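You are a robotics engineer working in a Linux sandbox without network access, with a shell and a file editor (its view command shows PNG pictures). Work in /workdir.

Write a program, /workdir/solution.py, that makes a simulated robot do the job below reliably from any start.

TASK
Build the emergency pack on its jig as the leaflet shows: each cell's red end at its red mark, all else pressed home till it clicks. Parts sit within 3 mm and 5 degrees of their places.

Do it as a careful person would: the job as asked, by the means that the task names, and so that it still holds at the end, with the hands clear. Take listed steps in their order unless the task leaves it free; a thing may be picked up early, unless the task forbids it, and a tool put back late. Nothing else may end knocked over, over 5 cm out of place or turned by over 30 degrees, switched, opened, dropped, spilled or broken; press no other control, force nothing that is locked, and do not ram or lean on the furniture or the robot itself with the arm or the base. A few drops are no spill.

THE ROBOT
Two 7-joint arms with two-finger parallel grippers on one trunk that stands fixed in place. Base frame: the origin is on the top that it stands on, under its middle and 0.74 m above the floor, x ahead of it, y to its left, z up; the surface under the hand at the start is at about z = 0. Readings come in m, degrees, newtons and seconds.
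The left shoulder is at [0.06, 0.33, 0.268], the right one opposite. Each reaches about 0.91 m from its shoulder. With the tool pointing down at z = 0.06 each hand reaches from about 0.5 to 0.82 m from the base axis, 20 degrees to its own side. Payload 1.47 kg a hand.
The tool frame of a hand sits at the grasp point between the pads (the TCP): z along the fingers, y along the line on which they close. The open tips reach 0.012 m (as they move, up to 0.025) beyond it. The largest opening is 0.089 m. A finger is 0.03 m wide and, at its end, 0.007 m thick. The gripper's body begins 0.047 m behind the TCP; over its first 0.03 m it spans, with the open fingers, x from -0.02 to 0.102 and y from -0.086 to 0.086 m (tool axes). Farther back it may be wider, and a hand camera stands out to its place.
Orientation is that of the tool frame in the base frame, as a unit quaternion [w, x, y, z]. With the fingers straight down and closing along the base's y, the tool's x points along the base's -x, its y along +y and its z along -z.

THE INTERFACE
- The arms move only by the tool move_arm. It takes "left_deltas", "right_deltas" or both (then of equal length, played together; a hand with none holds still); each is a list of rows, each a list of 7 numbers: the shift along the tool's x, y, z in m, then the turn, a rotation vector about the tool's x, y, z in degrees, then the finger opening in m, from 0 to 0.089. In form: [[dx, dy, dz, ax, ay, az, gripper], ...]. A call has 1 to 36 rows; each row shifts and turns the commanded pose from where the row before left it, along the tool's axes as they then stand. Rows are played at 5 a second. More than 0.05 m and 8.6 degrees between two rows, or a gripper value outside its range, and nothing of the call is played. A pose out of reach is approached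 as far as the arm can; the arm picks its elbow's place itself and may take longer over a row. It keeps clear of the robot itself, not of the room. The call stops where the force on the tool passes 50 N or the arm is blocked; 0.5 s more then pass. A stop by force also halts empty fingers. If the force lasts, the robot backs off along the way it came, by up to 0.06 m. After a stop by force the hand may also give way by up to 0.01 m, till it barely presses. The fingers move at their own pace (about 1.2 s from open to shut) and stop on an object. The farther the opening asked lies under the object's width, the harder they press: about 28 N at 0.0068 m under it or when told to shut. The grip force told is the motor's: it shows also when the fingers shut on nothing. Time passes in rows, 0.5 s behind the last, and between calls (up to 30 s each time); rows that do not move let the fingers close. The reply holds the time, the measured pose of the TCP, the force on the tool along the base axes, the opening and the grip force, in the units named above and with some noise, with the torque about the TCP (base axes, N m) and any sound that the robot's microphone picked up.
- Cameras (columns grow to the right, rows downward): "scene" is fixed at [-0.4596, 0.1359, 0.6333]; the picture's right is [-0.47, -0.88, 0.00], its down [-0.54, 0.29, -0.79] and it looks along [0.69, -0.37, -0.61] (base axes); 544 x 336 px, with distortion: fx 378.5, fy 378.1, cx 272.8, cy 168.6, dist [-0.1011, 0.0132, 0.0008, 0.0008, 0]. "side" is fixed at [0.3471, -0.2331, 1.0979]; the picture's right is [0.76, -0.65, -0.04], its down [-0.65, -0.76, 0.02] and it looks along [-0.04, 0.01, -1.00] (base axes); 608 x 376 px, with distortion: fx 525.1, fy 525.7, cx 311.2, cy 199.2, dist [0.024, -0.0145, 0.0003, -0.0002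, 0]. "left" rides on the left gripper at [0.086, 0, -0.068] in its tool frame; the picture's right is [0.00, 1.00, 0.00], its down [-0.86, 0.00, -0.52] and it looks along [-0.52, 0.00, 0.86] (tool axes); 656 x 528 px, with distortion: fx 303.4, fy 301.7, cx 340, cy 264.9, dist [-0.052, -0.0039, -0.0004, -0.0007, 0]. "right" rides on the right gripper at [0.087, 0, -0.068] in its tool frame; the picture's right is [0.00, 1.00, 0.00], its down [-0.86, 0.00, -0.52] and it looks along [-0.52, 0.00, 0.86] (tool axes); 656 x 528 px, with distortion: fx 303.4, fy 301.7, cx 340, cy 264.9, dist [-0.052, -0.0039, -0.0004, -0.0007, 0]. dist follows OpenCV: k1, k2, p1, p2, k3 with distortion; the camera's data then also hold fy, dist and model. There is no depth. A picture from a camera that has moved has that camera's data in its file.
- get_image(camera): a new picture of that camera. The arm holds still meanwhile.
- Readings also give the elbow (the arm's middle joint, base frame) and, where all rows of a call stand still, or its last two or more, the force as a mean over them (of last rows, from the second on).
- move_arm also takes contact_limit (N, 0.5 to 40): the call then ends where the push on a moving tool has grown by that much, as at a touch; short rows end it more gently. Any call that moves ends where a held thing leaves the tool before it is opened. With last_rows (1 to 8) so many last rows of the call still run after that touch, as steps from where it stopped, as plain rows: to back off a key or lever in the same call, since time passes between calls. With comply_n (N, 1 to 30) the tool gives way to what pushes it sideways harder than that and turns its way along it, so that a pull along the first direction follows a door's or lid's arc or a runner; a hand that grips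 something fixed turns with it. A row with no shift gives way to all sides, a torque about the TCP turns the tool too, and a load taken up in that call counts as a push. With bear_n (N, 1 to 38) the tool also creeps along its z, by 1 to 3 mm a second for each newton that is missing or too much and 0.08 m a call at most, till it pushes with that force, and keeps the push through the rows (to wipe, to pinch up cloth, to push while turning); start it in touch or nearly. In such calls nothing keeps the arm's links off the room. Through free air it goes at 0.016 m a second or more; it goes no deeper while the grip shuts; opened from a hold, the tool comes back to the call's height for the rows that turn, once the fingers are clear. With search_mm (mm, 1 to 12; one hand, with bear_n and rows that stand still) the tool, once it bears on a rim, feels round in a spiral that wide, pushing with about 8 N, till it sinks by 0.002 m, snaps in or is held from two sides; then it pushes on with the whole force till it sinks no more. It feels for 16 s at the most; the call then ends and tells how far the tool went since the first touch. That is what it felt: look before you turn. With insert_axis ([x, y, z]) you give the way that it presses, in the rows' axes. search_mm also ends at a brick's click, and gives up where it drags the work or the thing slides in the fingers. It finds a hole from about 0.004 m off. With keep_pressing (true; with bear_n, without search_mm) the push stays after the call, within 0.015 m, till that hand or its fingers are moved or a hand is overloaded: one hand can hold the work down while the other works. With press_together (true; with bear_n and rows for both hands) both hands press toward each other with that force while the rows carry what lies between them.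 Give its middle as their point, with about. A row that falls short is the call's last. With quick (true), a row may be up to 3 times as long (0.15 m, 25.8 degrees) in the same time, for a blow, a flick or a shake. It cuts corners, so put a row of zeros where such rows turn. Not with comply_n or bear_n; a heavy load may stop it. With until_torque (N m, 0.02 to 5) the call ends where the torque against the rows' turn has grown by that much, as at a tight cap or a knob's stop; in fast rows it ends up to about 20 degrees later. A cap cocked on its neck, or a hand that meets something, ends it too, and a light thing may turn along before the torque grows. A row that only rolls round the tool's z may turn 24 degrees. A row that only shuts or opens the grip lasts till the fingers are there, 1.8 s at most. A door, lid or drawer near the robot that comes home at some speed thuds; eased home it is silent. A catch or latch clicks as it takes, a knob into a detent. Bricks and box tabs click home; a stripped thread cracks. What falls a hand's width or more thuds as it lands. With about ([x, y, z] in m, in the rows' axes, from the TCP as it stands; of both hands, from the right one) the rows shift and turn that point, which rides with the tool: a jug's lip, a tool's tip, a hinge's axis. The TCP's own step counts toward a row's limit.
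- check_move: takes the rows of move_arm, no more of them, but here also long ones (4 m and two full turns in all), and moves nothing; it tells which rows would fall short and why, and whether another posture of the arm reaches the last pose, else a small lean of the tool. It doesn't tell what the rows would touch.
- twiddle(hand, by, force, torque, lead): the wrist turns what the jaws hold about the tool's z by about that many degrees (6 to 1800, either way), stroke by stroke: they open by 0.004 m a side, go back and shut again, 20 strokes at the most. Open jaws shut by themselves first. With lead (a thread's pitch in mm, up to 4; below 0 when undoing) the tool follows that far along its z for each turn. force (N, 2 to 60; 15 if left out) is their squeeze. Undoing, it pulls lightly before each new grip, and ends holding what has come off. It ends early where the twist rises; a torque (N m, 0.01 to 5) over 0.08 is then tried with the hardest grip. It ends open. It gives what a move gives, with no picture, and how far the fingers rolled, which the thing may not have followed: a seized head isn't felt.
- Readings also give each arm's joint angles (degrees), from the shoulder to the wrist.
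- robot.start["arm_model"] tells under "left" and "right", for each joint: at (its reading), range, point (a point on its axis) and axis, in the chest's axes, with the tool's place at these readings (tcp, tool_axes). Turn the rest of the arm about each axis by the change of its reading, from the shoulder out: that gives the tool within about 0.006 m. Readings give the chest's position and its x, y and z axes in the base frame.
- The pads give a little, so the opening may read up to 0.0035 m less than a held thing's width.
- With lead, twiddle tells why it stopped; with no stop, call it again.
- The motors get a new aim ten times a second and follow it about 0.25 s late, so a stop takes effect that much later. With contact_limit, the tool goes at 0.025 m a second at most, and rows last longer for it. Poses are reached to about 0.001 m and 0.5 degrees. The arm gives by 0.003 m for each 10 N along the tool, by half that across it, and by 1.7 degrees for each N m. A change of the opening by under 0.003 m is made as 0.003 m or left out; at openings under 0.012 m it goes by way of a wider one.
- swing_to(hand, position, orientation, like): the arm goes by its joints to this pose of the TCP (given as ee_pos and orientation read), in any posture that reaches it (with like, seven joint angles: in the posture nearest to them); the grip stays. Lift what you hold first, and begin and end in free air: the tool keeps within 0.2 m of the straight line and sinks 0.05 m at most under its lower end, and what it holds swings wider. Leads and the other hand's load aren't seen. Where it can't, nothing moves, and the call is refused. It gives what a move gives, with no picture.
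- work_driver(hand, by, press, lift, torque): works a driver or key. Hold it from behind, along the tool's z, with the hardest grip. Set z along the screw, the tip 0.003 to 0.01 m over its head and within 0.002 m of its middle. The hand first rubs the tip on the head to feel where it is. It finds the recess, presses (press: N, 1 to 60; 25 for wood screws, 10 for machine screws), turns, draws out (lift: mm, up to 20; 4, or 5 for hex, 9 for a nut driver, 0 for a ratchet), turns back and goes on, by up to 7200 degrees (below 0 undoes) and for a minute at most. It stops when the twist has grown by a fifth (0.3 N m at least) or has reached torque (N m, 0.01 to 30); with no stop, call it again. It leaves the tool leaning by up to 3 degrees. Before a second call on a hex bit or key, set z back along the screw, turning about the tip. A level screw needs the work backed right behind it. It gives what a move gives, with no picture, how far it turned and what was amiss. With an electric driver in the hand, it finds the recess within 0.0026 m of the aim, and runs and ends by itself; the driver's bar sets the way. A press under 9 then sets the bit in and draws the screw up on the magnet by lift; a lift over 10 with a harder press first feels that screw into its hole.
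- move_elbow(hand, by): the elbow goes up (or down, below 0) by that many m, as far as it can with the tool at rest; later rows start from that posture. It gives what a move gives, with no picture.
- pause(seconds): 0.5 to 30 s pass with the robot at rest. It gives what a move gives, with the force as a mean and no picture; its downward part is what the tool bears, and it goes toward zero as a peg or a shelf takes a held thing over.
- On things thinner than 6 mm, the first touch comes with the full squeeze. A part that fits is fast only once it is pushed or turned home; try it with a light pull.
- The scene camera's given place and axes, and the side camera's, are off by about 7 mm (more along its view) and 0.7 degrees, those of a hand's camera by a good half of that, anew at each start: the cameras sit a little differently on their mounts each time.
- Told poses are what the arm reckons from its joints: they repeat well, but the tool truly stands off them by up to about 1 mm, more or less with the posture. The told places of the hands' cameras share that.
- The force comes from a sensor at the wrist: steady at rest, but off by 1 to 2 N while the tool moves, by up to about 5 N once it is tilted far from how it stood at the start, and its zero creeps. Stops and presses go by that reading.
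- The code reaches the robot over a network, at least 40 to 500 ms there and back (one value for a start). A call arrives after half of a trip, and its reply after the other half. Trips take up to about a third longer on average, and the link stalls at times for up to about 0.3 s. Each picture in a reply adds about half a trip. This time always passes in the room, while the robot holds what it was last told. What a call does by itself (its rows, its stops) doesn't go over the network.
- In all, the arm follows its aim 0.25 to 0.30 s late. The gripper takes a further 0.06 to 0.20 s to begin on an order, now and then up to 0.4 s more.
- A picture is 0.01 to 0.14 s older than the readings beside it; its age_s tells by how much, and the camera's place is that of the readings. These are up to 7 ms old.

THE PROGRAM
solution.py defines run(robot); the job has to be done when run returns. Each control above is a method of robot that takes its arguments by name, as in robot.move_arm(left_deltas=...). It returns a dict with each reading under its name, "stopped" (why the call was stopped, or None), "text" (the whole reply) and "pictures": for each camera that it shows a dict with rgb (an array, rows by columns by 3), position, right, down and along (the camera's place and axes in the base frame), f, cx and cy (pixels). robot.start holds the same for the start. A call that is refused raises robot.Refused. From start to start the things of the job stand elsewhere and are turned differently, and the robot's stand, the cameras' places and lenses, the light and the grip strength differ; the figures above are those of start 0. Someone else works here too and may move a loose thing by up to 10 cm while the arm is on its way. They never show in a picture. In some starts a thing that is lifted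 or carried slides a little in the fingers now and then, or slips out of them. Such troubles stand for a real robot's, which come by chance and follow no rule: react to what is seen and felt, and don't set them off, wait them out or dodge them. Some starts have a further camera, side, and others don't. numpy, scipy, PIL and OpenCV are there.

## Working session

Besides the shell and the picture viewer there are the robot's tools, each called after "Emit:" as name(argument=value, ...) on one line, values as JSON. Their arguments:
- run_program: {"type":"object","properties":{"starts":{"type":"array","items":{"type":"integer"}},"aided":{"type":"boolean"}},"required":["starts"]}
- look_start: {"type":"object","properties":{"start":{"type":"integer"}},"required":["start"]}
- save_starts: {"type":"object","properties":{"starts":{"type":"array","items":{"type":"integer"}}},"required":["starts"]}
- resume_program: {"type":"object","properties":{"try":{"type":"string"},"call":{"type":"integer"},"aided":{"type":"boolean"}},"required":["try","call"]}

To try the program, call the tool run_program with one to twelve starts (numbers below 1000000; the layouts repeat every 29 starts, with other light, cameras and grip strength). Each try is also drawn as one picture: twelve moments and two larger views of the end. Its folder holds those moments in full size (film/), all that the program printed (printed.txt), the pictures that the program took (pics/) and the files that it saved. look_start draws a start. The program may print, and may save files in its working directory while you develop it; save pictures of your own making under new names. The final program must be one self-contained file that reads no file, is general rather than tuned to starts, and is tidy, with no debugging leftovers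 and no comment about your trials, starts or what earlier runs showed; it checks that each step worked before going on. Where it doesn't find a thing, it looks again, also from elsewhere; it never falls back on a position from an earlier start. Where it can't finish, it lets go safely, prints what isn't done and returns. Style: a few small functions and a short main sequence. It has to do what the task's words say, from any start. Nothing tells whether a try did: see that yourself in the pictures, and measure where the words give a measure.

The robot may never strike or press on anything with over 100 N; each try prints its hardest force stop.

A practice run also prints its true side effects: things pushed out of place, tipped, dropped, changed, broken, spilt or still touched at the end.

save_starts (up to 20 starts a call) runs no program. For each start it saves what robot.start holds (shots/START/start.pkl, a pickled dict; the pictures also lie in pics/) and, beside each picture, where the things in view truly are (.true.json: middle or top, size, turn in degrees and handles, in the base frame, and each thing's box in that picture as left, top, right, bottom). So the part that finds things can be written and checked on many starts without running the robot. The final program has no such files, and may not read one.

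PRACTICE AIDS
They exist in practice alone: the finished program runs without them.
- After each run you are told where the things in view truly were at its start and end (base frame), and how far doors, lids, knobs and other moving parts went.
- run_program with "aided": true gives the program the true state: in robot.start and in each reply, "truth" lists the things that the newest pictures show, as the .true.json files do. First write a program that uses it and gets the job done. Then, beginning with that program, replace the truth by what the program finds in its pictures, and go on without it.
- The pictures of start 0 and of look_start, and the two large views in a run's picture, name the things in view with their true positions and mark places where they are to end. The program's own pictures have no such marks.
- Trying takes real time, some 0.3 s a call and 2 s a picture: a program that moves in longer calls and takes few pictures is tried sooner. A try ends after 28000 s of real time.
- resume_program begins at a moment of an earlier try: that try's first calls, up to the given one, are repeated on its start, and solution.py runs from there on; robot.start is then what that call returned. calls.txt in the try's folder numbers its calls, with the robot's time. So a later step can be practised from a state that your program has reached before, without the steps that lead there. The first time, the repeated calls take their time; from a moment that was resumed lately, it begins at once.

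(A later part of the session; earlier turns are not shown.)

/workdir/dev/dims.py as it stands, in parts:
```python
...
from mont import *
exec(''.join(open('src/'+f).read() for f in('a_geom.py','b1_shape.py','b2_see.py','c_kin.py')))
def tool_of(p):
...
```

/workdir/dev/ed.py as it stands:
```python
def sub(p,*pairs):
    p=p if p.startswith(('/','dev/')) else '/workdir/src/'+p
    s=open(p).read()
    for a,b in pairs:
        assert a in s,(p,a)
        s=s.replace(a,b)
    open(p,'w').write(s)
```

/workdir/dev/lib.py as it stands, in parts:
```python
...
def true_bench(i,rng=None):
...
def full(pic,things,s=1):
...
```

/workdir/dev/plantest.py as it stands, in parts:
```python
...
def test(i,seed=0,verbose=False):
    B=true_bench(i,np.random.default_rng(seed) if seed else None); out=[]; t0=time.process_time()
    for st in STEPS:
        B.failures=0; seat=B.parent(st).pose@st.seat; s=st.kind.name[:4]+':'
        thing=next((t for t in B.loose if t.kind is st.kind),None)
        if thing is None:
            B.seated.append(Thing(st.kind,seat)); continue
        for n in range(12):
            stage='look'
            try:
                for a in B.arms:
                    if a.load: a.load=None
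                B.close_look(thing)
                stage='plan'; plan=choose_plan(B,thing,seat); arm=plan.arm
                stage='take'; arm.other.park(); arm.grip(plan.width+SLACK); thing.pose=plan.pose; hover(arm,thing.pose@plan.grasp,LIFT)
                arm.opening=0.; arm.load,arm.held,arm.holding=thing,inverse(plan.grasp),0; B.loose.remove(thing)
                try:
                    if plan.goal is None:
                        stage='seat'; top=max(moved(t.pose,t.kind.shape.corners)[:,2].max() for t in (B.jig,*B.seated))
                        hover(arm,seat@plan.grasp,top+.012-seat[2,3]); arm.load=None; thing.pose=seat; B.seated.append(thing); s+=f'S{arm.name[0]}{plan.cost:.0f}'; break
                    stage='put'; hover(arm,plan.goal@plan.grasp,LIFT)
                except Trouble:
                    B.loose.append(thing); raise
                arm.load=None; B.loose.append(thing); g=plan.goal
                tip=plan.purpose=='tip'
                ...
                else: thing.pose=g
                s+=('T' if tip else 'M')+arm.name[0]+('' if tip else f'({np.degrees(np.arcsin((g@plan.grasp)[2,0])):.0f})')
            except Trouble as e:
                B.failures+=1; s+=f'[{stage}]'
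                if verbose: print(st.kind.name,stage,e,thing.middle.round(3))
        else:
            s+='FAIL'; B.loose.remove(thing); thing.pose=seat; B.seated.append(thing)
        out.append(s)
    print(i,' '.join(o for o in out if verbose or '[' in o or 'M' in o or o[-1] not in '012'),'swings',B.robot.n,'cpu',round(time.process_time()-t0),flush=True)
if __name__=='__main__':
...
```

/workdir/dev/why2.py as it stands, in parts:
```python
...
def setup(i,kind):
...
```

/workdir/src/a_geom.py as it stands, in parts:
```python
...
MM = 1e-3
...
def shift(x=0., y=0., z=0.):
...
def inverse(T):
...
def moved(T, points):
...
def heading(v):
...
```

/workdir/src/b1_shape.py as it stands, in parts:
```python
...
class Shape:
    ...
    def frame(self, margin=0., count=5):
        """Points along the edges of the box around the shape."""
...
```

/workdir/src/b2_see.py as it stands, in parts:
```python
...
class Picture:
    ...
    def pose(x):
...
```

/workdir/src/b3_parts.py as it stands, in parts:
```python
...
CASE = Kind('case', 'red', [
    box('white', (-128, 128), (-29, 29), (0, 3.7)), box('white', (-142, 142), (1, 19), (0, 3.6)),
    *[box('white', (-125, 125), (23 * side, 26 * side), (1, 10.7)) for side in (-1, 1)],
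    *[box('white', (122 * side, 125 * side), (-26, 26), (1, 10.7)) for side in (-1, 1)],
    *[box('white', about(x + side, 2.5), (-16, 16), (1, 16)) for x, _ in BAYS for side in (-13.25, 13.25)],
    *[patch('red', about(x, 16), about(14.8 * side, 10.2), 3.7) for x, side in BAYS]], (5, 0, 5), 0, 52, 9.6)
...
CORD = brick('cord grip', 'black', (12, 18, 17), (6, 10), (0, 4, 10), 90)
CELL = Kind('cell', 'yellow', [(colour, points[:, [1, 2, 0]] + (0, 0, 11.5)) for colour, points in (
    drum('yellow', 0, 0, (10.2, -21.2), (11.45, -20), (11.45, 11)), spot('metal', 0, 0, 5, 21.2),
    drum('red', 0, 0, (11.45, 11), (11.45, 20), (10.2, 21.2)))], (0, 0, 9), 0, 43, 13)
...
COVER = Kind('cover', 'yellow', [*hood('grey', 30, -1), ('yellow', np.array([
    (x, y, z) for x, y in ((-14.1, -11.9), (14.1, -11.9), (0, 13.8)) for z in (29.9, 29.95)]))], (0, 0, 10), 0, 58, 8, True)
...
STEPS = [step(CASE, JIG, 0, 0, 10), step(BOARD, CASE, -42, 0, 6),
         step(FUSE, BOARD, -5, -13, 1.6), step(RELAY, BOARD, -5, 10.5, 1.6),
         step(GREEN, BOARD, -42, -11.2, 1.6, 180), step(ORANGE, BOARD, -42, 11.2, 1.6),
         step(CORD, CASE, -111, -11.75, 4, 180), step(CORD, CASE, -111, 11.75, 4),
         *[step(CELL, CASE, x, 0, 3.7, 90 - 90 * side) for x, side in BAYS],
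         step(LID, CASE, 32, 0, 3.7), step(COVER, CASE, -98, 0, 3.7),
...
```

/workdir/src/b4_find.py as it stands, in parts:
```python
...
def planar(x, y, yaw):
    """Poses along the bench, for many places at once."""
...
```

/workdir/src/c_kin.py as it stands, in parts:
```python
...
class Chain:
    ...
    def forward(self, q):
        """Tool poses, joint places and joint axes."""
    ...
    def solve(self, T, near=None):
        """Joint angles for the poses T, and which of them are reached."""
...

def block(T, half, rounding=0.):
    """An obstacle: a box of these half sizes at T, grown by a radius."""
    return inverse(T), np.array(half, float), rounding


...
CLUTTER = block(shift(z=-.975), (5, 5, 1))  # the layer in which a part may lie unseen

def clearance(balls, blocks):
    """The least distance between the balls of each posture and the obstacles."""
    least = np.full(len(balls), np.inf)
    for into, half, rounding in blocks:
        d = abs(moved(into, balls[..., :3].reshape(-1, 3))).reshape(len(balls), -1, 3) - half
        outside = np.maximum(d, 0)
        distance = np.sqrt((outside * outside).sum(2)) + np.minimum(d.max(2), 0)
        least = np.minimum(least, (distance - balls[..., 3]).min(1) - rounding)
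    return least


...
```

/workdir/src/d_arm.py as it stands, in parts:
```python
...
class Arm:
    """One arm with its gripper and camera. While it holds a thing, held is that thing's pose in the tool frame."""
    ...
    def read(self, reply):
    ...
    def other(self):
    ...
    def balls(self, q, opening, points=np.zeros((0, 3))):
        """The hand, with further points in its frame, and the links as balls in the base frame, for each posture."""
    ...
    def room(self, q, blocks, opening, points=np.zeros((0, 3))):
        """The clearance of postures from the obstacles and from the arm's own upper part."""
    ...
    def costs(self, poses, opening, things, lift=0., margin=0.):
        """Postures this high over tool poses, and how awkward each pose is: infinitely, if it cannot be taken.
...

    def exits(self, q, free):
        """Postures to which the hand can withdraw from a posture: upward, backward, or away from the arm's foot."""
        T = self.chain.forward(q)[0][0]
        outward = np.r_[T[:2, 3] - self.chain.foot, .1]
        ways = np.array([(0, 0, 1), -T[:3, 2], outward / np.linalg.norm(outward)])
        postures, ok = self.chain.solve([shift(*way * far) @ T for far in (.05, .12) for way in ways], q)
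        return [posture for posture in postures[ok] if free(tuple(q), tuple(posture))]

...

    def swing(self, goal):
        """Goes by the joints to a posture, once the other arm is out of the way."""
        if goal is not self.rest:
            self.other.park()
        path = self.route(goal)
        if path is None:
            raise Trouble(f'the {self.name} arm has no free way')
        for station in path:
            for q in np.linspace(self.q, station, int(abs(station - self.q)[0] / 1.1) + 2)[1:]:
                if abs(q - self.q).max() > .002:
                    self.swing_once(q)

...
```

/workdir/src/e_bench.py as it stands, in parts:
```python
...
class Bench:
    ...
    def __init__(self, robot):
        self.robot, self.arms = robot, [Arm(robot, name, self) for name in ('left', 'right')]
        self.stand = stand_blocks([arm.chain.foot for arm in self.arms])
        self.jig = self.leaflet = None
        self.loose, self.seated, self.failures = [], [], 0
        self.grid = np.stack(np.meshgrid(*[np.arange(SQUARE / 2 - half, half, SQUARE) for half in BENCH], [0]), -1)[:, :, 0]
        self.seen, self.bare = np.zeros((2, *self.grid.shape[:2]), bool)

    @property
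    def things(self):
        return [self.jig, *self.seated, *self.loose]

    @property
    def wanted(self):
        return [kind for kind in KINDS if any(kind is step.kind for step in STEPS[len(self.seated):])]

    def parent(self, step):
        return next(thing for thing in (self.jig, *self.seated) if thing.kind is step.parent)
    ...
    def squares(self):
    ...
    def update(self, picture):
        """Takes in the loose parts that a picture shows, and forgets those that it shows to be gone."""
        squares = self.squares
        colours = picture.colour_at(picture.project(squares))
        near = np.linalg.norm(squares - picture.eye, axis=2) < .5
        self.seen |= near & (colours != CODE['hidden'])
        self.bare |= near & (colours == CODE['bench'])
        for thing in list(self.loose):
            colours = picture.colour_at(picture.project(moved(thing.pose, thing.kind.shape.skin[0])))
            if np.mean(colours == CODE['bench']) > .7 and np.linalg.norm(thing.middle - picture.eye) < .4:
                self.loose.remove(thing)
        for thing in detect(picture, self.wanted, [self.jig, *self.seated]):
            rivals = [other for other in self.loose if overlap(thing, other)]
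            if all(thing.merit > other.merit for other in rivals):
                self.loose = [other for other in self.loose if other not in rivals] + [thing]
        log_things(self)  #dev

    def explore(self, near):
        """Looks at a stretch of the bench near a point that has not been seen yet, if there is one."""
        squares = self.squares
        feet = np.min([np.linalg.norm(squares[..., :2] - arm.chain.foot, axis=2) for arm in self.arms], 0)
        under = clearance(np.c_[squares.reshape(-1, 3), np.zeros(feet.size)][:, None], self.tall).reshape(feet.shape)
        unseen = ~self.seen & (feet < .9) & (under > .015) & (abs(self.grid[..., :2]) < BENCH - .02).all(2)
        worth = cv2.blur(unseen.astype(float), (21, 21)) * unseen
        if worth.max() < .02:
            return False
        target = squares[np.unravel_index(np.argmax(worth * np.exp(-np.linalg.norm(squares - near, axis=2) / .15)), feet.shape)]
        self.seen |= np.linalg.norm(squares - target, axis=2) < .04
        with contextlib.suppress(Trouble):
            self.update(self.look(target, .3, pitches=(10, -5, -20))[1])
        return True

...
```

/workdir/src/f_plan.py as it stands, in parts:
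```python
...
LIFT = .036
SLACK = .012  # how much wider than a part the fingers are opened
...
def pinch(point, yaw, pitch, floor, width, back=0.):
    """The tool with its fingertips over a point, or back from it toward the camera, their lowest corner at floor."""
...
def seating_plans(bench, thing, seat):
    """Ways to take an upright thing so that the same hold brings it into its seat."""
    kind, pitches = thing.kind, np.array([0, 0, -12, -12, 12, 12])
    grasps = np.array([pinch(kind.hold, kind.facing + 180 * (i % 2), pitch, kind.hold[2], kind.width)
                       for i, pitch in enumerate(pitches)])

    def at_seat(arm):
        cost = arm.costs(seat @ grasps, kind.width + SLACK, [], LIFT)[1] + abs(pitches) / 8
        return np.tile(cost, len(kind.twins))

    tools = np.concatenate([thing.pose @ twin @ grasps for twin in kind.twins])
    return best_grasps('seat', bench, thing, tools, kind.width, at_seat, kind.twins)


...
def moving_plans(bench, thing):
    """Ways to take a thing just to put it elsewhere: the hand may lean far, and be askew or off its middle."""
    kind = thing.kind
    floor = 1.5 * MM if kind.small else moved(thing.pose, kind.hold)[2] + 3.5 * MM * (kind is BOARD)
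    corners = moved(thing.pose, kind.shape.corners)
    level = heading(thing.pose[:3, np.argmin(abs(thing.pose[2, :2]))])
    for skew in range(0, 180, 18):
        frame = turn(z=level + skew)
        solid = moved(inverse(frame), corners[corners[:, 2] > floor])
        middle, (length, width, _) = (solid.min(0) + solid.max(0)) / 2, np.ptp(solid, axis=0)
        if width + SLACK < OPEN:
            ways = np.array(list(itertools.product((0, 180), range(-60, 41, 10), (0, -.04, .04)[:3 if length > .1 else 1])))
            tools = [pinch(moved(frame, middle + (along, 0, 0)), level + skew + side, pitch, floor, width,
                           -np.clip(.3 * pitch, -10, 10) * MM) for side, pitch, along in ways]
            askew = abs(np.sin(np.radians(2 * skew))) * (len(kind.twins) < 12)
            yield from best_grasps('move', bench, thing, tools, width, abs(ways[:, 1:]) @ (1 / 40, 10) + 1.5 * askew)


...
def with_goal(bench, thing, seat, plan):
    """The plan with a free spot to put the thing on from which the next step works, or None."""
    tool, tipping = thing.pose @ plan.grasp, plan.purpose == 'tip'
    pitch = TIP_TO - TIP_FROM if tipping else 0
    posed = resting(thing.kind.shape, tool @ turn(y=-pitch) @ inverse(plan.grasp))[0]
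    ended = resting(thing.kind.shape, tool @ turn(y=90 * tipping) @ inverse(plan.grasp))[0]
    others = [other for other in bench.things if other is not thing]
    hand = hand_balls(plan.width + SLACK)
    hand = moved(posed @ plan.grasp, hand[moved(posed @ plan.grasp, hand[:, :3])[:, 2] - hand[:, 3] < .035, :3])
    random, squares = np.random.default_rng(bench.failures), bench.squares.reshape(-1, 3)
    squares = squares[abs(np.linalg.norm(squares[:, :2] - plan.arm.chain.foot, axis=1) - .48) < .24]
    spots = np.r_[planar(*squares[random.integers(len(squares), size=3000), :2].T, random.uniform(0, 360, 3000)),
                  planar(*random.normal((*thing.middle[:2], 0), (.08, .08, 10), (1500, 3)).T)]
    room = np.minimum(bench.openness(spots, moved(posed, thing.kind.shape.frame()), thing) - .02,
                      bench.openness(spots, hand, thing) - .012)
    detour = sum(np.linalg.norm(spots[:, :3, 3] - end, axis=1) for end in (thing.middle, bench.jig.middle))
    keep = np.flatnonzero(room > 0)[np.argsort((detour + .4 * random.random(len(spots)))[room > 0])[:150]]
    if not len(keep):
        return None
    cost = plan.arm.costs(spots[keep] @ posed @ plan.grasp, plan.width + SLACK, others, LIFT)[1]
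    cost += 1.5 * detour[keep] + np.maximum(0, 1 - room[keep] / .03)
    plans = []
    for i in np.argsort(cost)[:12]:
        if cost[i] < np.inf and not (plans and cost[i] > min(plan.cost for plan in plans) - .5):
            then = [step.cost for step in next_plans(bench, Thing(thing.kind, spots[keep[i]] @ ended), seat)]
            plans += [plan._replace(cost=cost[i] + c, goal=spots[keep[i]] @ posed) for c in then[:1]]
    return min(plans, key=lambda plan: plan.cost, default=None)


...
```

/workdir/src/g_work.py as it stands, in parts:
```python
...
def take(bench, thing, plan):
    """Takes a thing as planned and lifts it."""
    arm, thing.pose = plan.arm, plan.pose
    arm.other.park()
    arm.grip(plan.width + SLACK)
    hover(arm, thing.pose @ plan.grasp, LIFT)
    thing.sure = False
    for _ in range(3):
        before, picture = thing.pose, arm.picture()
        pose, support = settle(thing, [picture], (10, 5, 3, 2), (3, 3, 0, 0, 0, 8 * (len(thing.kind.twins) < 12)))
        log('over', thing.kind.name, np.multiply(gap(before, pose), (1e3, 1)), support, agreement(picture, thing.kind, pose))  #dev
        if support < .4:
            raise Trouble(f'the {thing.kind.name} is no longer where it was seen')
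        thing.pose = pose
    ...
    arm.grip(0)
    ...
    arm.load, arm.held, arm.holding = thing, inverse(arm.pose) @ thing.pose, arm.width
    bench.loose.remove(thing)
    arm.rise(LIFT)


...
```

```bash
cd /workdir; export OMP_NUM_THREADS=1; grep -n "into, half" src/*.py; ./r <<'E'
from ed import sub
sub('c_kin.py',("""    return inverse(T), np.array(half, float), rounding
""","""    return Block(inverse(T), np.array(half, float), rounding, T[:3, 3], abs(T[:3, :3]) @ half + rounding)
"""),
("def block(T, half","Block = collections.namedtuple('Block', 'into half rounding middle extent')\n\n\ndef block(T, half"),
("""    \"\"\"The least distance between the balls of each posture and the obstacles.\"\"\"
    least = np.full(len(balls), np.inf)
    for into, half, rounding in blocks:
        d = abs(moved(into, balls[..., :3].reshape(-1, 3))).reshape(len(balls), -1, 3) - half
        outside = np.maximum(d, 0)
        distance = np.sqrt((outside * outside).sum(2)) + np.minimum(d.max(2), 0)
        least = np.minimum(least, (distance - balls[..., 3]).min(1) - rounding)
    return least
""","""    \"\"\"The least distance between the balls of each posture and the obstacles, as far as it is under ample.\"\"\"
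    least = np.full(len(balls), ample)
    low, high = (balls[..., :3] - balls[..., 3:]).min(1) - ample, (balls[..., :3] + balls[..., 3:]).max(1) + ample
    for into, half, rounding, middle, extent in blocks:
        near = ((low < middle + extent) & (high > middle - extent)).all(1)
        if near.any():
            d = abs(moved(into, balls[near, :, :3])) - half
            distance = np.linalg.norm(np.maximum(d, 0), axis=2) + np.minimum(d.max(2), 0)
            least[near] = np.minimum(least[near], (distance - balls[near, :, 3]).min(1) - rounding)
    return least
"""),("def clearance(balls, blocks):","def clearance(balls, blocks, ample=.04):"),
("    for into, half, rounding in blocks:\n        start","    for into, half, rounding, *_ in blocks:\n        start"))
s=open('src/d_arm.py').read()
a=s.index('    def exits('); b=s.index('    def swing(')
s=s[:a]+'''    def waypoints(self, ends):
        """Postures for a swing to go by: with the hand drawn back from either end, then folded ones at random."""
        for q, T in zip(ends, self.chain.forward(ends)[0]):
            outward = np.r_[T[:2, 3] - self.chain.foot, .1]
            ways = np.array([(0, 0, 1), -T[:3, 2], outward / np.linalg.norm(outward)])
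            postures, ok = self.chain.solve([shift(*way * far) @ T for far in (.05, .12) for way in ways], q)
            yield from postures[ok]
        random = np.random.default_rng(self.bench.failures)
        for spread in np.linspace(0, 1, 100):
            q = ends[0] + (ends[1] - ends[0]) * random.choice([0, 1, random.random()], 7)
            shoulder, elbow = np.radians([-15, 125]) + spread * random.uniform(-.6, .6, 2)
            yield np.array([np.clip(q[0] + q[2] + spread * random.uniform(-.9, .9), -3, 3), shoulder, 0, elbow, 0,
                            np.pi - elbow - shoulder, q[6]])

    def route(self, goal):
        """Postures that lead to the goal posture through free air, or None. Paths are grown from both ends."""
        blocks = [CLUTTER, *self.bench.fixed, *self.other.blocks(self.other.q), *[t.block() for t in self.bench.things]]
        points = moved(self.held, self.load.kind.shape.frame(count=7)) if self.load else np.zeros((0, 3))
        ends = np.array([self.q, goal])
        least = self.room(ends, blocks, self.opening, points) - .003

        def advance(a, b):
            q = np.linspace(a, b, int(abs(b - a).max() / .06) + 2)
            wanted = np.minimum(.025, (least + .015 * abs(q[:, None] - ends).max(2)).min(1))
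            free = self.room(q, blocks, self.opening, points) > wanted
            return b if free.all() else q[max(0, free.argmin() - 3)]

        def grow(tree, q):
            path = min(tree, key=lambda path: np.linalg.norm((path[-1] - q)[:6]) + .05 * len(path))
            tree.append([*path, advance(path[-1], q)])
            return tree[-1]

        trees = [[ends[0]]], [[ends[1]]]
        for q in itertools.chain([goal], self.waypoints(ends)):
            for side in (1, -1):
                path = grow(trees[::side][0], q)
                rest = grow(trees[::side][1], path[-1])
                if rest[-1] is path[-1]:
                    path, stations = (path + rest[-2::-1])[::side], [self.q]
                    while stations[-1] is not path[-1]:
                        stations.append(next((q for q in path[::-1] if advance(stations[-1], q) is q), path[-1]))
                    return stations[1:]
        return None

'''+s[b:]
open('src/d_arm.py','w').write(s)
E
```

```text
src/c_kin.py:110:    for into, half, rounding in blocks:
src/c_kin.py:121:    for into, half, rounding in blocks:
```

```bash
cd /workdir; export OMP_NUM_THREADS=1; ./r <<'E'
from ed import sub
sub('d_arm.py',("""            tree.append([*path, advance(path[-1], q)])
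            return tree[-1]
""","""            path = [*path, advance(path[-1], q)]
            if abs(path[-1] - path[-2]).max() > .05:
                tree.append(path)
            return path

        def shortened(path):
            skip = next((i for i in range(len(path) - 1, 1, -1) if advance(path[0], path[i]) is path[i]), 1)
            return [path[skip], *shortened(path[skip:])] if len(path) > 1 else []
"""),
("""                    path, stations = (path + rest[-2::-1])[::side], [self.q]
                    while stations[-1] is not path[-1]:
                        stations.append(next((q for q in path[::-1] if advance(stations[-1], q) is q), path[-1]))
                    return stations[1:]
""","""                    return shortened((path + rest[-2::-1])[::side])
"""))
sub('f_plan.py',("""    kind, pitches = thing.kind, np.array([0, 0, -12, -12, 12, 12])
    grasps = np.array([pinch(kind.hold, kind.facing + 180 * (i % 2), pitch, kind.hold[2], kind.width)
                       for i, pitch in enumerate(pitches)])

    def at_seat(arm):
        cost = arm.costs(seat @ grasps, kind.width + SLACK, [], LIFT)[1] + abs(pitches) / 8
""","""    kind = thing.kind
    ways = np.array(list(itertools.product((0, 180), (0, -12, 12), (0, -.04, .04, -.08, .08) if kind is CASE else [0])))
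    grasps = np.array([pinch(kind.hold + (along, 0, 0), kind.facing + side, pitch, kind.hold[2], kind.width)
                       for side, pitch, along in ways])

    def at_seat(arm):
        cost = arm.costs(seat @ grasps, kind.width + SLACK, [], LIFT)[1] + abs(ways[:, 1:]) @ (1 / 8, 12)
"""),
("""    spots = np.r_[planar(*squares[random.integers(len(squares), size=3000), :2].T, random.uniform(0, 360, 3000)),
                  planar(*random.normal((*thing.middle[:2], 0), (.08, .08, 10), (1500, 3)).T)]
""","""    spots = planar(*squares[random.integers(len(squares), size=4000), :2].T, random.uniform(0, 360, 4000))
"""),
("""    keep = np.flatnonzero""","""    detour -= 4 * clearance(np.c_[spots[:, :3, 3] + (0, 0, .1), np.zeros(len(spots))][:, None], bench.tall, .15)
    keep = np.flatnonzero"""),
("cost += 1.5 * detour[keep]","cost += 1.5 * (detour[keep] + .6)"))
sub('dev/plantest.py',("for n in range(12)","for n in range(5)"),("'swings',B.robot.n","'swings',B.robot.n"))
E
(timeout 500 python3 dev/plantest.py 0 0 1 2 3 4 5 6 7 8 9 10 11 12 13 14 > /tmp/p0.txt 2>&1 &) ; timeout 500 python3 dev/plantest.py 0 $(seq 15 28) > /tmp/p1.txt 2>&1; sleep 40; cat /tmp/p0.txt /tmp/p1.txt
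```

```text
0 case:Sl4 boar:Mr(-0)Sr2 fuse:[put][put][put]Ml(-10)[put]FAIL gree:Ml(-10)[put][put][put]TlFAIL oran:Ml(-30)TlSl0 cord:[put][put][put][put]TlFAIL cove:[plan][plan][plan][plan][plan]FAIL swings 137 cpu 79
1 fuse:Ml(-20)TlSl0 cove:Ml(10)Sl0 swings 117 cpu 17
2 fuse:Mr(-20)TrSr0 cord:Ml(-0)TlSl0 cord:Mr(-30)TrSr0 swings 121 cpu 15
3 gree:Mr(-20)TrSr0 cord:Mr(-40)TrSr0 cord:Mr(-0)TrSr0 cove:Sl3 swings 135 cpu 21
4 fuse:Mr(20)TlSl0 cord:Ml(-0)TlSr1 cord:Mr(-0)Mr(-0)TrSr1 swings 144 cpu 18
5 fuse:Ml(-40)TlSl0 rela:Ml(-30)Sr1 oran:Ml(-30)TlSl0 swings 132 cpu 14
6 rela:Ml(60)Sl0 swings 124 cpu 13
7 butt:Mr(-40)Sr0 swings 131 cpu 13
8 cell:Sl3 cove:Ml(-10)Sl0 swings 123 cpu 13
9 lid:Mr(50)Sr0 cove:Mr(40)Sr0 swings 115 cpu 12
10 fuse:Ml(-40)TlSl1 gree:Ml(40)TlSl2 swings 126 cpu 16
11 boar:Ml(-20)Sl1 oran:Mr(-0)TrSr0 cord:Ml(-20)TlSr1 swings 140 cpu 19
12 boar:Mr(20)Sr0 oran:Ml(60)TlSr1 cord:Mr(30)TrSr1 cove:Ml(20)Sr1 swings 146 cpu 24
15 gree:Ml(-20)TlSl0 cord:Ml(-0)TlSl0 swings 114 cpu 12
16 lens:Ml(-20)Sl0 swings 113 cpu 18
17 cove:Ml(40)Sl0 swings 112 cpu 12
18 oran:Mr(-0)TrSr0 cove:Mr(-40)Sr0 swings 120 cpu 14
19 fuse:Mr(-10)TrSr1 cord:Mr(-0)TrSr0 cove:Sl3 swings 131 cpu 18
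20 cord:Tl[seat]Sl2 lid:Sr3 swings 102 cpu 27
21 fuse:Mr(-0)TrSr0 cove:Mr(20)Sr0 swings 113 cpu 10
22  swings 125 cpu 18
23 cord:Mr(-10)TrSr0 swings 116 cpu 14
24 oran:Ml(-20)TrSr0 cord:Ml(-0)TlSl3 cord:Tl[take][take][take]Sl2 swings 133 cpu 36
25 gree:Ml(-40)TlSl0 cord:Mr(-0)TrSr0 cord:Ml(-0)TlSl0 swings 124 cpu 12
26 fuse:Mr(-10)TrSr0 gree:Mr(-0)TrSr0 cord:Ml(-0)TlSl0 swings 135 cpu 19
27 fuse:Mr(-0)TrSr0 gree:Mr(60)[look]TrSr1 swings 135 cpu 18
28 fuse:Mr(-0)TrSr0 cove:Ml(30)Sl0 swings 113 cpu 14
```

```bash
cd /workdir; export OMP_NUM_THREADS=1; timeout 400 ./r <<'E'
from plantest import *
import plantest,lib
old=Arm.route; cnt=[0]
def route(self,goal):
    t=time.time(); r=old(self,goal)
    if r is None:
        ends=np.array([self.q,goal]); P=self.chain.forward(ends)[0]
        print('NO ROUTE',self.name,np.degrees(ends).round(0),P[:,:3,3].round(3),'other',np.degrees(self.other.q).round(),'t',round(time.time()-t,1), 'open',self.opening,self.load and self.load.kind.name)
        B=self.bench
        for nm,bl in (('clutter',[CLUTTER]),('fixed',B.fixed),('other',self.other.blocks(self.other.q)),('things',[t.block() for t in B.things]),('own',[])): print('    ',nm,self.room(ends,bl,self.opening).round(3))
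        cnt[0]+=1
        if cnt[0]>=2: raise SystemExit
    return r
Arm.route=route
for i in (0,20,24):
    cnt[0]=0
    try: test(i,0,True)
    except SystemExit: pass
E
```

```text
NO ROUTE left [[ 72.  55.  -0.  59.  -1.  81.  -5.]
 [133.  52. -13.  83. -32.  95. 145.]] [[ 0.254 -0.264  0.065]
 [-0.052 -0.136  0.064]] other [-85. -22.   0. 108.   0.  94.   0.] t 2.7 open 0.0 fuse
     clutter [0.013 0.015]
     fixed [0.036 0.013]
     other [0.04 0.04]
     things [0.04 0.04]
     own [0.04 0.04]
fuse put the left arm has no free way [ 0.251 -0.249  0.006]
NO ROUTE left [[ 72.  55.  -0.  59.  -1.  81.  -5.]
 [135.  41. -13. 104. -45.  80. 145.]] [[ 0.254 -0.264  0.065]
 [-0.031 -0.135  0.064]] other [-85. -22.   0. 108.   0.  94.   0.] t 1.9 open 0.0 fuse
     clutter [0.013 0.015]
     fixed [0.036 0.013]
     other [0.04 0.04]
     things [0.04 0.04]
     own [0.04 0.04]
NO ROUTE left [[  58.   30.   47.  117.  -30.   46. -153.]
 [  65.   16.    0.  123.    0.   41.  110.]] [[-0.048 -0.172  0.07 ]
 [ 0.266 -0.115  0.081]] other [-80. -22.   0. 108.   0.  94.   0.] t 4.6 open 0.0 cord grip
     clutter [0.022 0.033]
     fixed [0.012 0.04 ]
     other [0.04 0.04]
     things [0.04  0.025]
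     own [0.04 0.04]
cord grip seat the left arm has no free way [-0.048 -0.168  0.009]
NO ROUTE left [[  58.   30.   47.  117.  -30.   46. -153.]
 [  96.   20.    0.  120.   37.   44.   67.]] [[-0.048 -0.172  0.07 ]
 [-0.06  -0.168  0.074]] other [-80. -22.   0. 108.   0.  94.   0.] t 2.8 open 0.0 None
     clutter [0.022 0.021]
     fixed [0.012 0.009]
     other [0.04  0.028]
     things [0.03 0.03]
     own [0.04 0.04]
NO ROUTE left [[  94.   18.    0.  124.   38.   43.   65.]
 [  48.   31.   56.  121.  -35.   47. -154.]] [[-0.045 -0.152  0.074]
 [-0.033 -0.156  0.07 ]] other [-75. -22.   0. 108.   0.  94.   0.] t 2.7 open 0.024 None
     clutter [0.02  0.021]
     fixed [0.015 0.02 ]
     other [0.04 0.04]
     things [0.029 0.029]
     own [0.04 0.04]
cord grip take the left arm has no free way [-0.032 -0.152  0.009]
NO ROUTE left [[  94.   18.    0.  124.   38.   43.   65.]
 [  48.   31.   56.  121.  -35.   47. -154.]] [[-0.045 -0.152  0.074]
 [-0.033 -0.156  0.07 ]] other [-75. -22.   0. 108.   0.  94.   0.] t 2.7 open 0.024 None
     clutter [0.02  0.021]
     fixed [0.015 0.02 ]
     other [0.04 0.04]
     things [0.029 0.029]
     own [0.04 0.04]
```

```bash
cd /workdir; export OMP_NUM_THREADS=1; ./r <<'E'
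from ed import sub
sub('f_plan.py',("""    detour = sum(np.linalg.norm(spots[:, :3, 3] - end, axis=1) for end in (thing.middle, bench.jig.middle))
    detour -= 4 * clearance(np.c_[spots[:, :3, 3] + (0, 0, .1), np.zeros(len(spots))][:, None], bench.tall, .15)
    keep = np.flatnonzero(room > 0)[np.argsort((detour + .4 * random.random(len(spots)))[room > 0])[:150]]
""","""    places = spots[:, :3, 3]
    dislike = sum(np.linalg.norm(places - end, axis=1) for end in (thing.middle, bench.jig.middle))
    dislike += 4 * (.15 - clearance(balls_at(places + (0, 0, .1)), bench.tall, .15)) + 8 * np.maximum(0, .15 - places[:, 0])
    keep = np.flatnonzero(room > 0)[np.argsort((dislike + .4 * random.random(len(spots)))[room > 0])[:200]]
"""),("1.5 * (detour[keep] + .6)","1.5 * dislike[keep]"))
sub('c_kin.py',("def clearance(","""def balls_at(points):
    \"\"\"Points as single balls without a radius.\"\"\"
    return np.pad(np.reshape(points, (-1, 1, 3)), ((0, 0), (0, 0), (0, 1)))


def clearance("""))
sub('e_bench.py',("""        under = clearance(np.c_[squares.reshape(-1, 3), np.zeros(feet.size)][:, None], self.tall).reshape(feet.shape)
        unseen = ~self.seen & (feet < .9) & (under > .015) &""","""        unseen = ~self.seen & (feet < .9) & ~self.under(self.tall, .015) &"""),
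("""        squares = self.squares
        balls = np.c_[squares.reshape(-1, 3), np.zeros(self.bare.size)][:, None]
        free = self.bare | (clearance(balls, [thing.block()]).reshape(self.bare.shape) < .015)
        free &= clearance(balls, [t.block() for t in self.things if t is not thing] + self.tall).reshape(free.shape) > .006
""","""        free = self.bare | self.footprint(thing)
        free &= ~self.under([other.block() for other in self.things if other is not thing] + self.tall, .006)
"""),
("""    @property
    def tall(self):""","""    def under(self, blocks, margin):
        \"\"\"Which squares lie within a margin of these obstacles.\"\"\"
        return clearance(balls_at(self.squares), blocks).reshape(self.bare.shape) < margin

    def footprint(self, thing):
        \"\"\"The squares that become bare when a thing is taken away; a cell leaves its rack behind.\"\"\"
        return self.under([] if thing.kind is CELL else [thing.block()], .015)

    @property
    def tall(self):"""))
sub('g_work.py',("    bench.loose.remove(thing)\n    arm.rise","    bench.loose.remove(thing)\n    bench.bare |= bench.footprint(thing)\n    arm.rise"))
sub('dev/plantest.py',("B.loose.remove(thing)\n                try","B.loose.remove(thing); B.bare|=B.footprint(thing)\n                try"))
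E
(timeout 500 python3 dev/plantest.py 1 0 1 2 3 4 5 6 7 8 9 10 11 12 13 > /tmp/p0.txt 2>&1 &) ; timeout 500 python3 dev/plantest.py 1 $(seq 14 28) > /tmp/p1.txt 2>&1; sleep 30; cat /tmp/p0.txt /tmp/p1.txt
```

```text
0 case:Sl4 boar:Mr(-0)Sr2 gree:Ml(-10)TlSl0 oran:Ml(-30)TlSl2 cord:Ml(-0)TlSl0 cove:[plan][plan][plan][plan][plan]FAIL swings 134 cpu 51
1 fuse:Ml(-20)TrSr0 cord:Mr(10)TrSr0 cove:Ml(10)Sl0 swings 120 cpu 16
2 fuse:Mr(-20)TrSr0 gree:Mr(-0)TrSr0 cord:Mr(-30)TrSr0 swings 128 cpu 13
3 rela:Ml(-0)Sr1 cord:Mr(-40)TrSr0 cord:Mr(-0)TrSr0 cove:Sl3 swings 132 cpu 21
4 fuse:Mr(20)TlSl0 swings 128 cpu 13
5 fuse:Ml(-40)TrSr0 rela:Ml(-30)Sr1 oran:Ml(-30)TrSr0 cord:Ml(-0)TlSl2 swings 134 cpu 15
6 rela:Ml(60)Sl0 swings 115 cpu 11
7 gree:Mr(-0)TrSr0 butt:Mr(-40)Sr1 swings 133 cpu 15
8 cell:Sl3 cove:Ml(-10)Sl0 swings 120 cpu 13
9 lid:Mr(50)Sr0 cove:Mr(40)Sr0 swings 113 cpu 11
10 fuse:Ml(-40)TrSr0 gree:Ml(40)TlSr1 cord:Mr(-0)TrSr0 swings 147 cpu 20
11 boar:Ml(-20)Sl0 oran:Ml(-0)TlSl0 cord:Ml(-0)TlSl0 cord:Ml(-20)TlSl0 swings 128 cpu 17
12 boar:Mr(20)Sr0 gree:Ml(-30)TlSr2 oran:Ml(60)TlSr1 cord:[plan][plan][plan][plan][plan]FAIL cove:Ml(20)Sr1 swings 132 cpu 22
13 gree:Mr(-20)TrSr0 cord:Mr(-20)TrSr0 swings 132 cpu 16
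14 rela:Ml(-30)Sl0 oran:Ml(-30)TlSl0 cord:Ml(60)TrSr0 swings 138 cpu 16
15 gree:Ml(-20)TlSl0 swings 112 cpu 10
16 cord:Mr(-0)TrSr0 lens:Ml(-20)Sl0 swings 116 cpu 13
17 cove:Ml(40)Sl0 swings 112 cpu 11
18 oran:Mr(-0)TrSr0 cord:Mr(-0)TrSr0 cove:Mr(-40)Sr0 swings 129 cpu 14
19 fuse:Mr(-10)TrSr0 gree:Mr(-20)TrSr0 cord:Mr(-0)TrSr0 cove:Sl3 swings 129 cpu 16
20 cord:Ml(-0)TlSl0 lid:Sr3 swings 98 cpu 11
21 fuse:Mr(-0)TrSr0 cove:Mr(20)Sr0 swings 112 cpu 10
22 rela:Mr(-10)Sr0 gree:Mr(10)TrSr0 swings 145 cpu 17
23 gree:Mr(-0)TlSl0 swings 120 cpu 12
24 gree:Ml(-0)TlSl0 oran:Ml(-20)TrSr0 cord:Tl[look]Sl0 cord:Tl[look]Sl0 swings 122 cpu 42
25 gree:Ml(-40)TlSr1 swings 120 cpu 11
26 fuse:Mr(-10)TrSr0 cord:Mr(-0)TrSr0 swings 132 cpu 15
27 fuse:Mr(-0)TrSr0 gree:Mr(60)TrSr0 cord:Mr(-20)TrSr0 swings 134 cpu 14
28 fuse:Mr(-0)TrSr0 gree:Mr(-10)TrSr0 cord:Ml(-0)TlSl0 cove:Ml(30)Sl0 swings 129 cpu 15
```

```bash
cd /workdir; export OMP_NUM_THREADS=1; timeout 400 ./r <<'E'
from why2 import *
B=setup(0,COVER); thing=[t for t in B.loose if t.kind is COVER][0]; st=[s for s in STEPS if s.kind is COVER][0]; seat=B.parent(st).pose@st.seat
print(seat.round(3)); k=COVER
for side in (0,180):
  for pitch in (0,-12,12,-24,24):
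    g=pinch(k.hold,k.facing+side,pitch,k.hold[2],k.width)
    for a in B.arms:
        q,ok=a.chain.solve(seat@g); print(side,pitch,a.name,ok,'seat',a.costs([seat@g],k.width+SLACK,[],LIFT)[1].round(1),[round(float(a.room(q,[b],.07)[0]),3) for b in B.fixed if a.room(q,[b],.07)[0]<.04],'take',a.costs([thing.pose@g],k.width+SLACK,[t for t in B.things if t is not thing],LIFT)[1].round(1))
print([(p.arm.name,round(p.cost,1)) for p in moving_plans(B,thing)])
B=true_bench(12,np.random.default_rng(1))
for thing in [t for t in B.loose if t.kind is CORD]: print(thing.middle,heading(thing.pose[:,2]),[(p.arm.name,round(p.cost,1)) for p in moving_plans(B,thing)])
E
```

```text
[[ 0.755  0.656  0.     0.251]
 [-0.656  0.755  0.    -0.12 ]
 [ 0.     0.     1.     0.014]
 [ 0.     0.     0.     1.   ]]
0 0 left [ True] seat [0.7] [] take [inf]
0 0 right [ True] seat [inf] [-0.008] take [0.3]
0 -12 left [ True] seat [0.9] [] take [inf]
0 -12 right [ True] seat [inf] [0.0] take [0.3]
0 12 left [ True] seat [0.3] [] take [inf]
0 12 right [ True] seat [inf] [-0.002] take [0.3]
0 -24 left [ True] seat [1.] [] take [inf]
0 -24 right [ True] seat [0.8] [0.018] take [0.3]
0 24 left [ True] seat [0.3] [] take [inf]
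0 24 right [ True] seat [1.] [0.015] take [0.3]
180 0 left [ True] seat [0.3] [] take [inf]
180 0 right [ True] seat [inf] [-0.008] take [0.3]
180 -12 left [ True] seat [0.3] [] take [inf]
180 -12 right [ True] seat [inf] [-0.002] take [0.3]
180 12 left [ True] seat [0.3] [] take [inf]
180 12 right [ True] seat [inf] [0.0] take [0.3]
180 -24 left [ True] seat [0.3] [] take [inf]
180 -24 right [ True] seat [1.] [0.015] take [0.3]
180 24 left [ True] seat [0.3] [] take [inf]
180 24 right [ True] seat [0.8] [0.018] take [0.3]
[('right', np.float64(0.3)), ('right', np.float64(1.2)), ('right', np.float64(1.2)), ('right', np.float64(0.3)), ('right', np.float64(1.2)), ('right', np.float64(1.2))]
[0.206 0.351 0.006] -69.0 [('left', np.float64(3.5)), ('left', np.float64(4.4)), ('left', np.float64(5.3)), ('left', np.float64(4.8)), ('right', np.float64(3.4)), ('left', np.float64(4.7)), ('right', np.float64(2.5)), ('right', np.float64(1.4)), ('left', np.float64(5.2)), ('right', np.float64(2.1)), ('left', np.float64(4.9)), ('right', np.float64(2.5)), ('left', np.float64(3.2)), ('right', np.float64(2.4)), ('left', np.float64(4.4)), ('right', np.float64(2.6))]
[0.051 0.059 0.006] -58.00000000000002 []
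```

```bash
cd /workdir; export OMP_NUM_THREADS=1; ./r <<'E'
from ed import sub
sub('f_plan.py',("""    for i in np.argsort(cost)[:12]:
        if cost[i] < np.inf and not (plans and cost[i] > min(plan.cost for plan in plans) - .5):
""","""    for rank, i in enumerate(np.argsort(cost)[:80]):
        if cost[i] < np.inf and not (plans and (rank > 12 or cost[i] > min(plan.cost for plan in plans) - .5)):
"""),
("(dislike + .4 * random.random(len(spots)))","(dislike + (.6 + bench.failures) * random.random(len(spots)))"),
("""            ways = np.array(list(itertools.product((0, 180), range(-60, 41, 10), (0, -.04, .04)[:3 if length > .1 else 1])))
            tools = [pinch(moved(frame, middle + (along, 0, 0)), level + skew + side, pitch, floor, width,
                           -np.clip(.3 * pitch, -10, 10) * MM) for side, pitch, along in ways]
""","""            offsets = (0, -.04, .04) if length > .1 else (0, -.005, .005)
            ways = np.array(list(itertools.product((0, 180), range(-60, 41, 10), offsets)))
            tools = [pinch(moved(frame, middle + (along, 0, 0)), level + skew + side, pitch, floor, width,
                           -np.clip(.3 * pitch, -9, 9) * MM) for side, pitch, along in ways]
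"""),("abs(ways[:, 1:]) @ (1 / 40, 10)","abs(ways[:, 1:]) @ (1 / 40, .6 / offsets[2])"))
E
(timeout 500 python3 dev/plantest.py 1 0 12 24 > /tmp/p0.txt 2>&1 &) ; timeout 500 python3 dev/plantest.py 2 12 2 14 10 > /tmp/p1.txt 2>&1; sleep 30; cat /tmp/p0.txt /tmp/p1.txt
```

```text
0 case:Sl4 boar:Mr(-0)Sr2 gree:Ml(-10)TlSl0 oran:Ml(-0)TlSl0 cord:Ml(-0)TlSl0 cove:[plan]Mr(-0)Mr(-0)Sl2 swings 149 cpu 69
12 boar:Mr(20)Sr0 gree:Ml(-30)TlSr2 oran:Ml(60)TlSr1 cord:Mr(-20)TrSr0 cove:Ml(20)Sr1 swings 145 cpu 24
12 boar:Mr(20)Sr0 gree:Ml(-30)TlSr3 oran:Ml(60)TlSr2 cord:Mr(30)TrSr0 cove:Ml(20)Sr1 swings 143 cpu 28
2 fuse:Mr(-20)TrSr0 cord:Mr(-30)TrSr0 swings 112 cpu 13
14 rela:Ml(-30)Sl0 oran:Ml(-30)TlSl0 cord:Ml(60)TlSl0 swings 129 cpu 17
10 fuse:Ml(-40)TlSr1 gree:Mr(-0)TrSr0 swings 144 cpu 15
```

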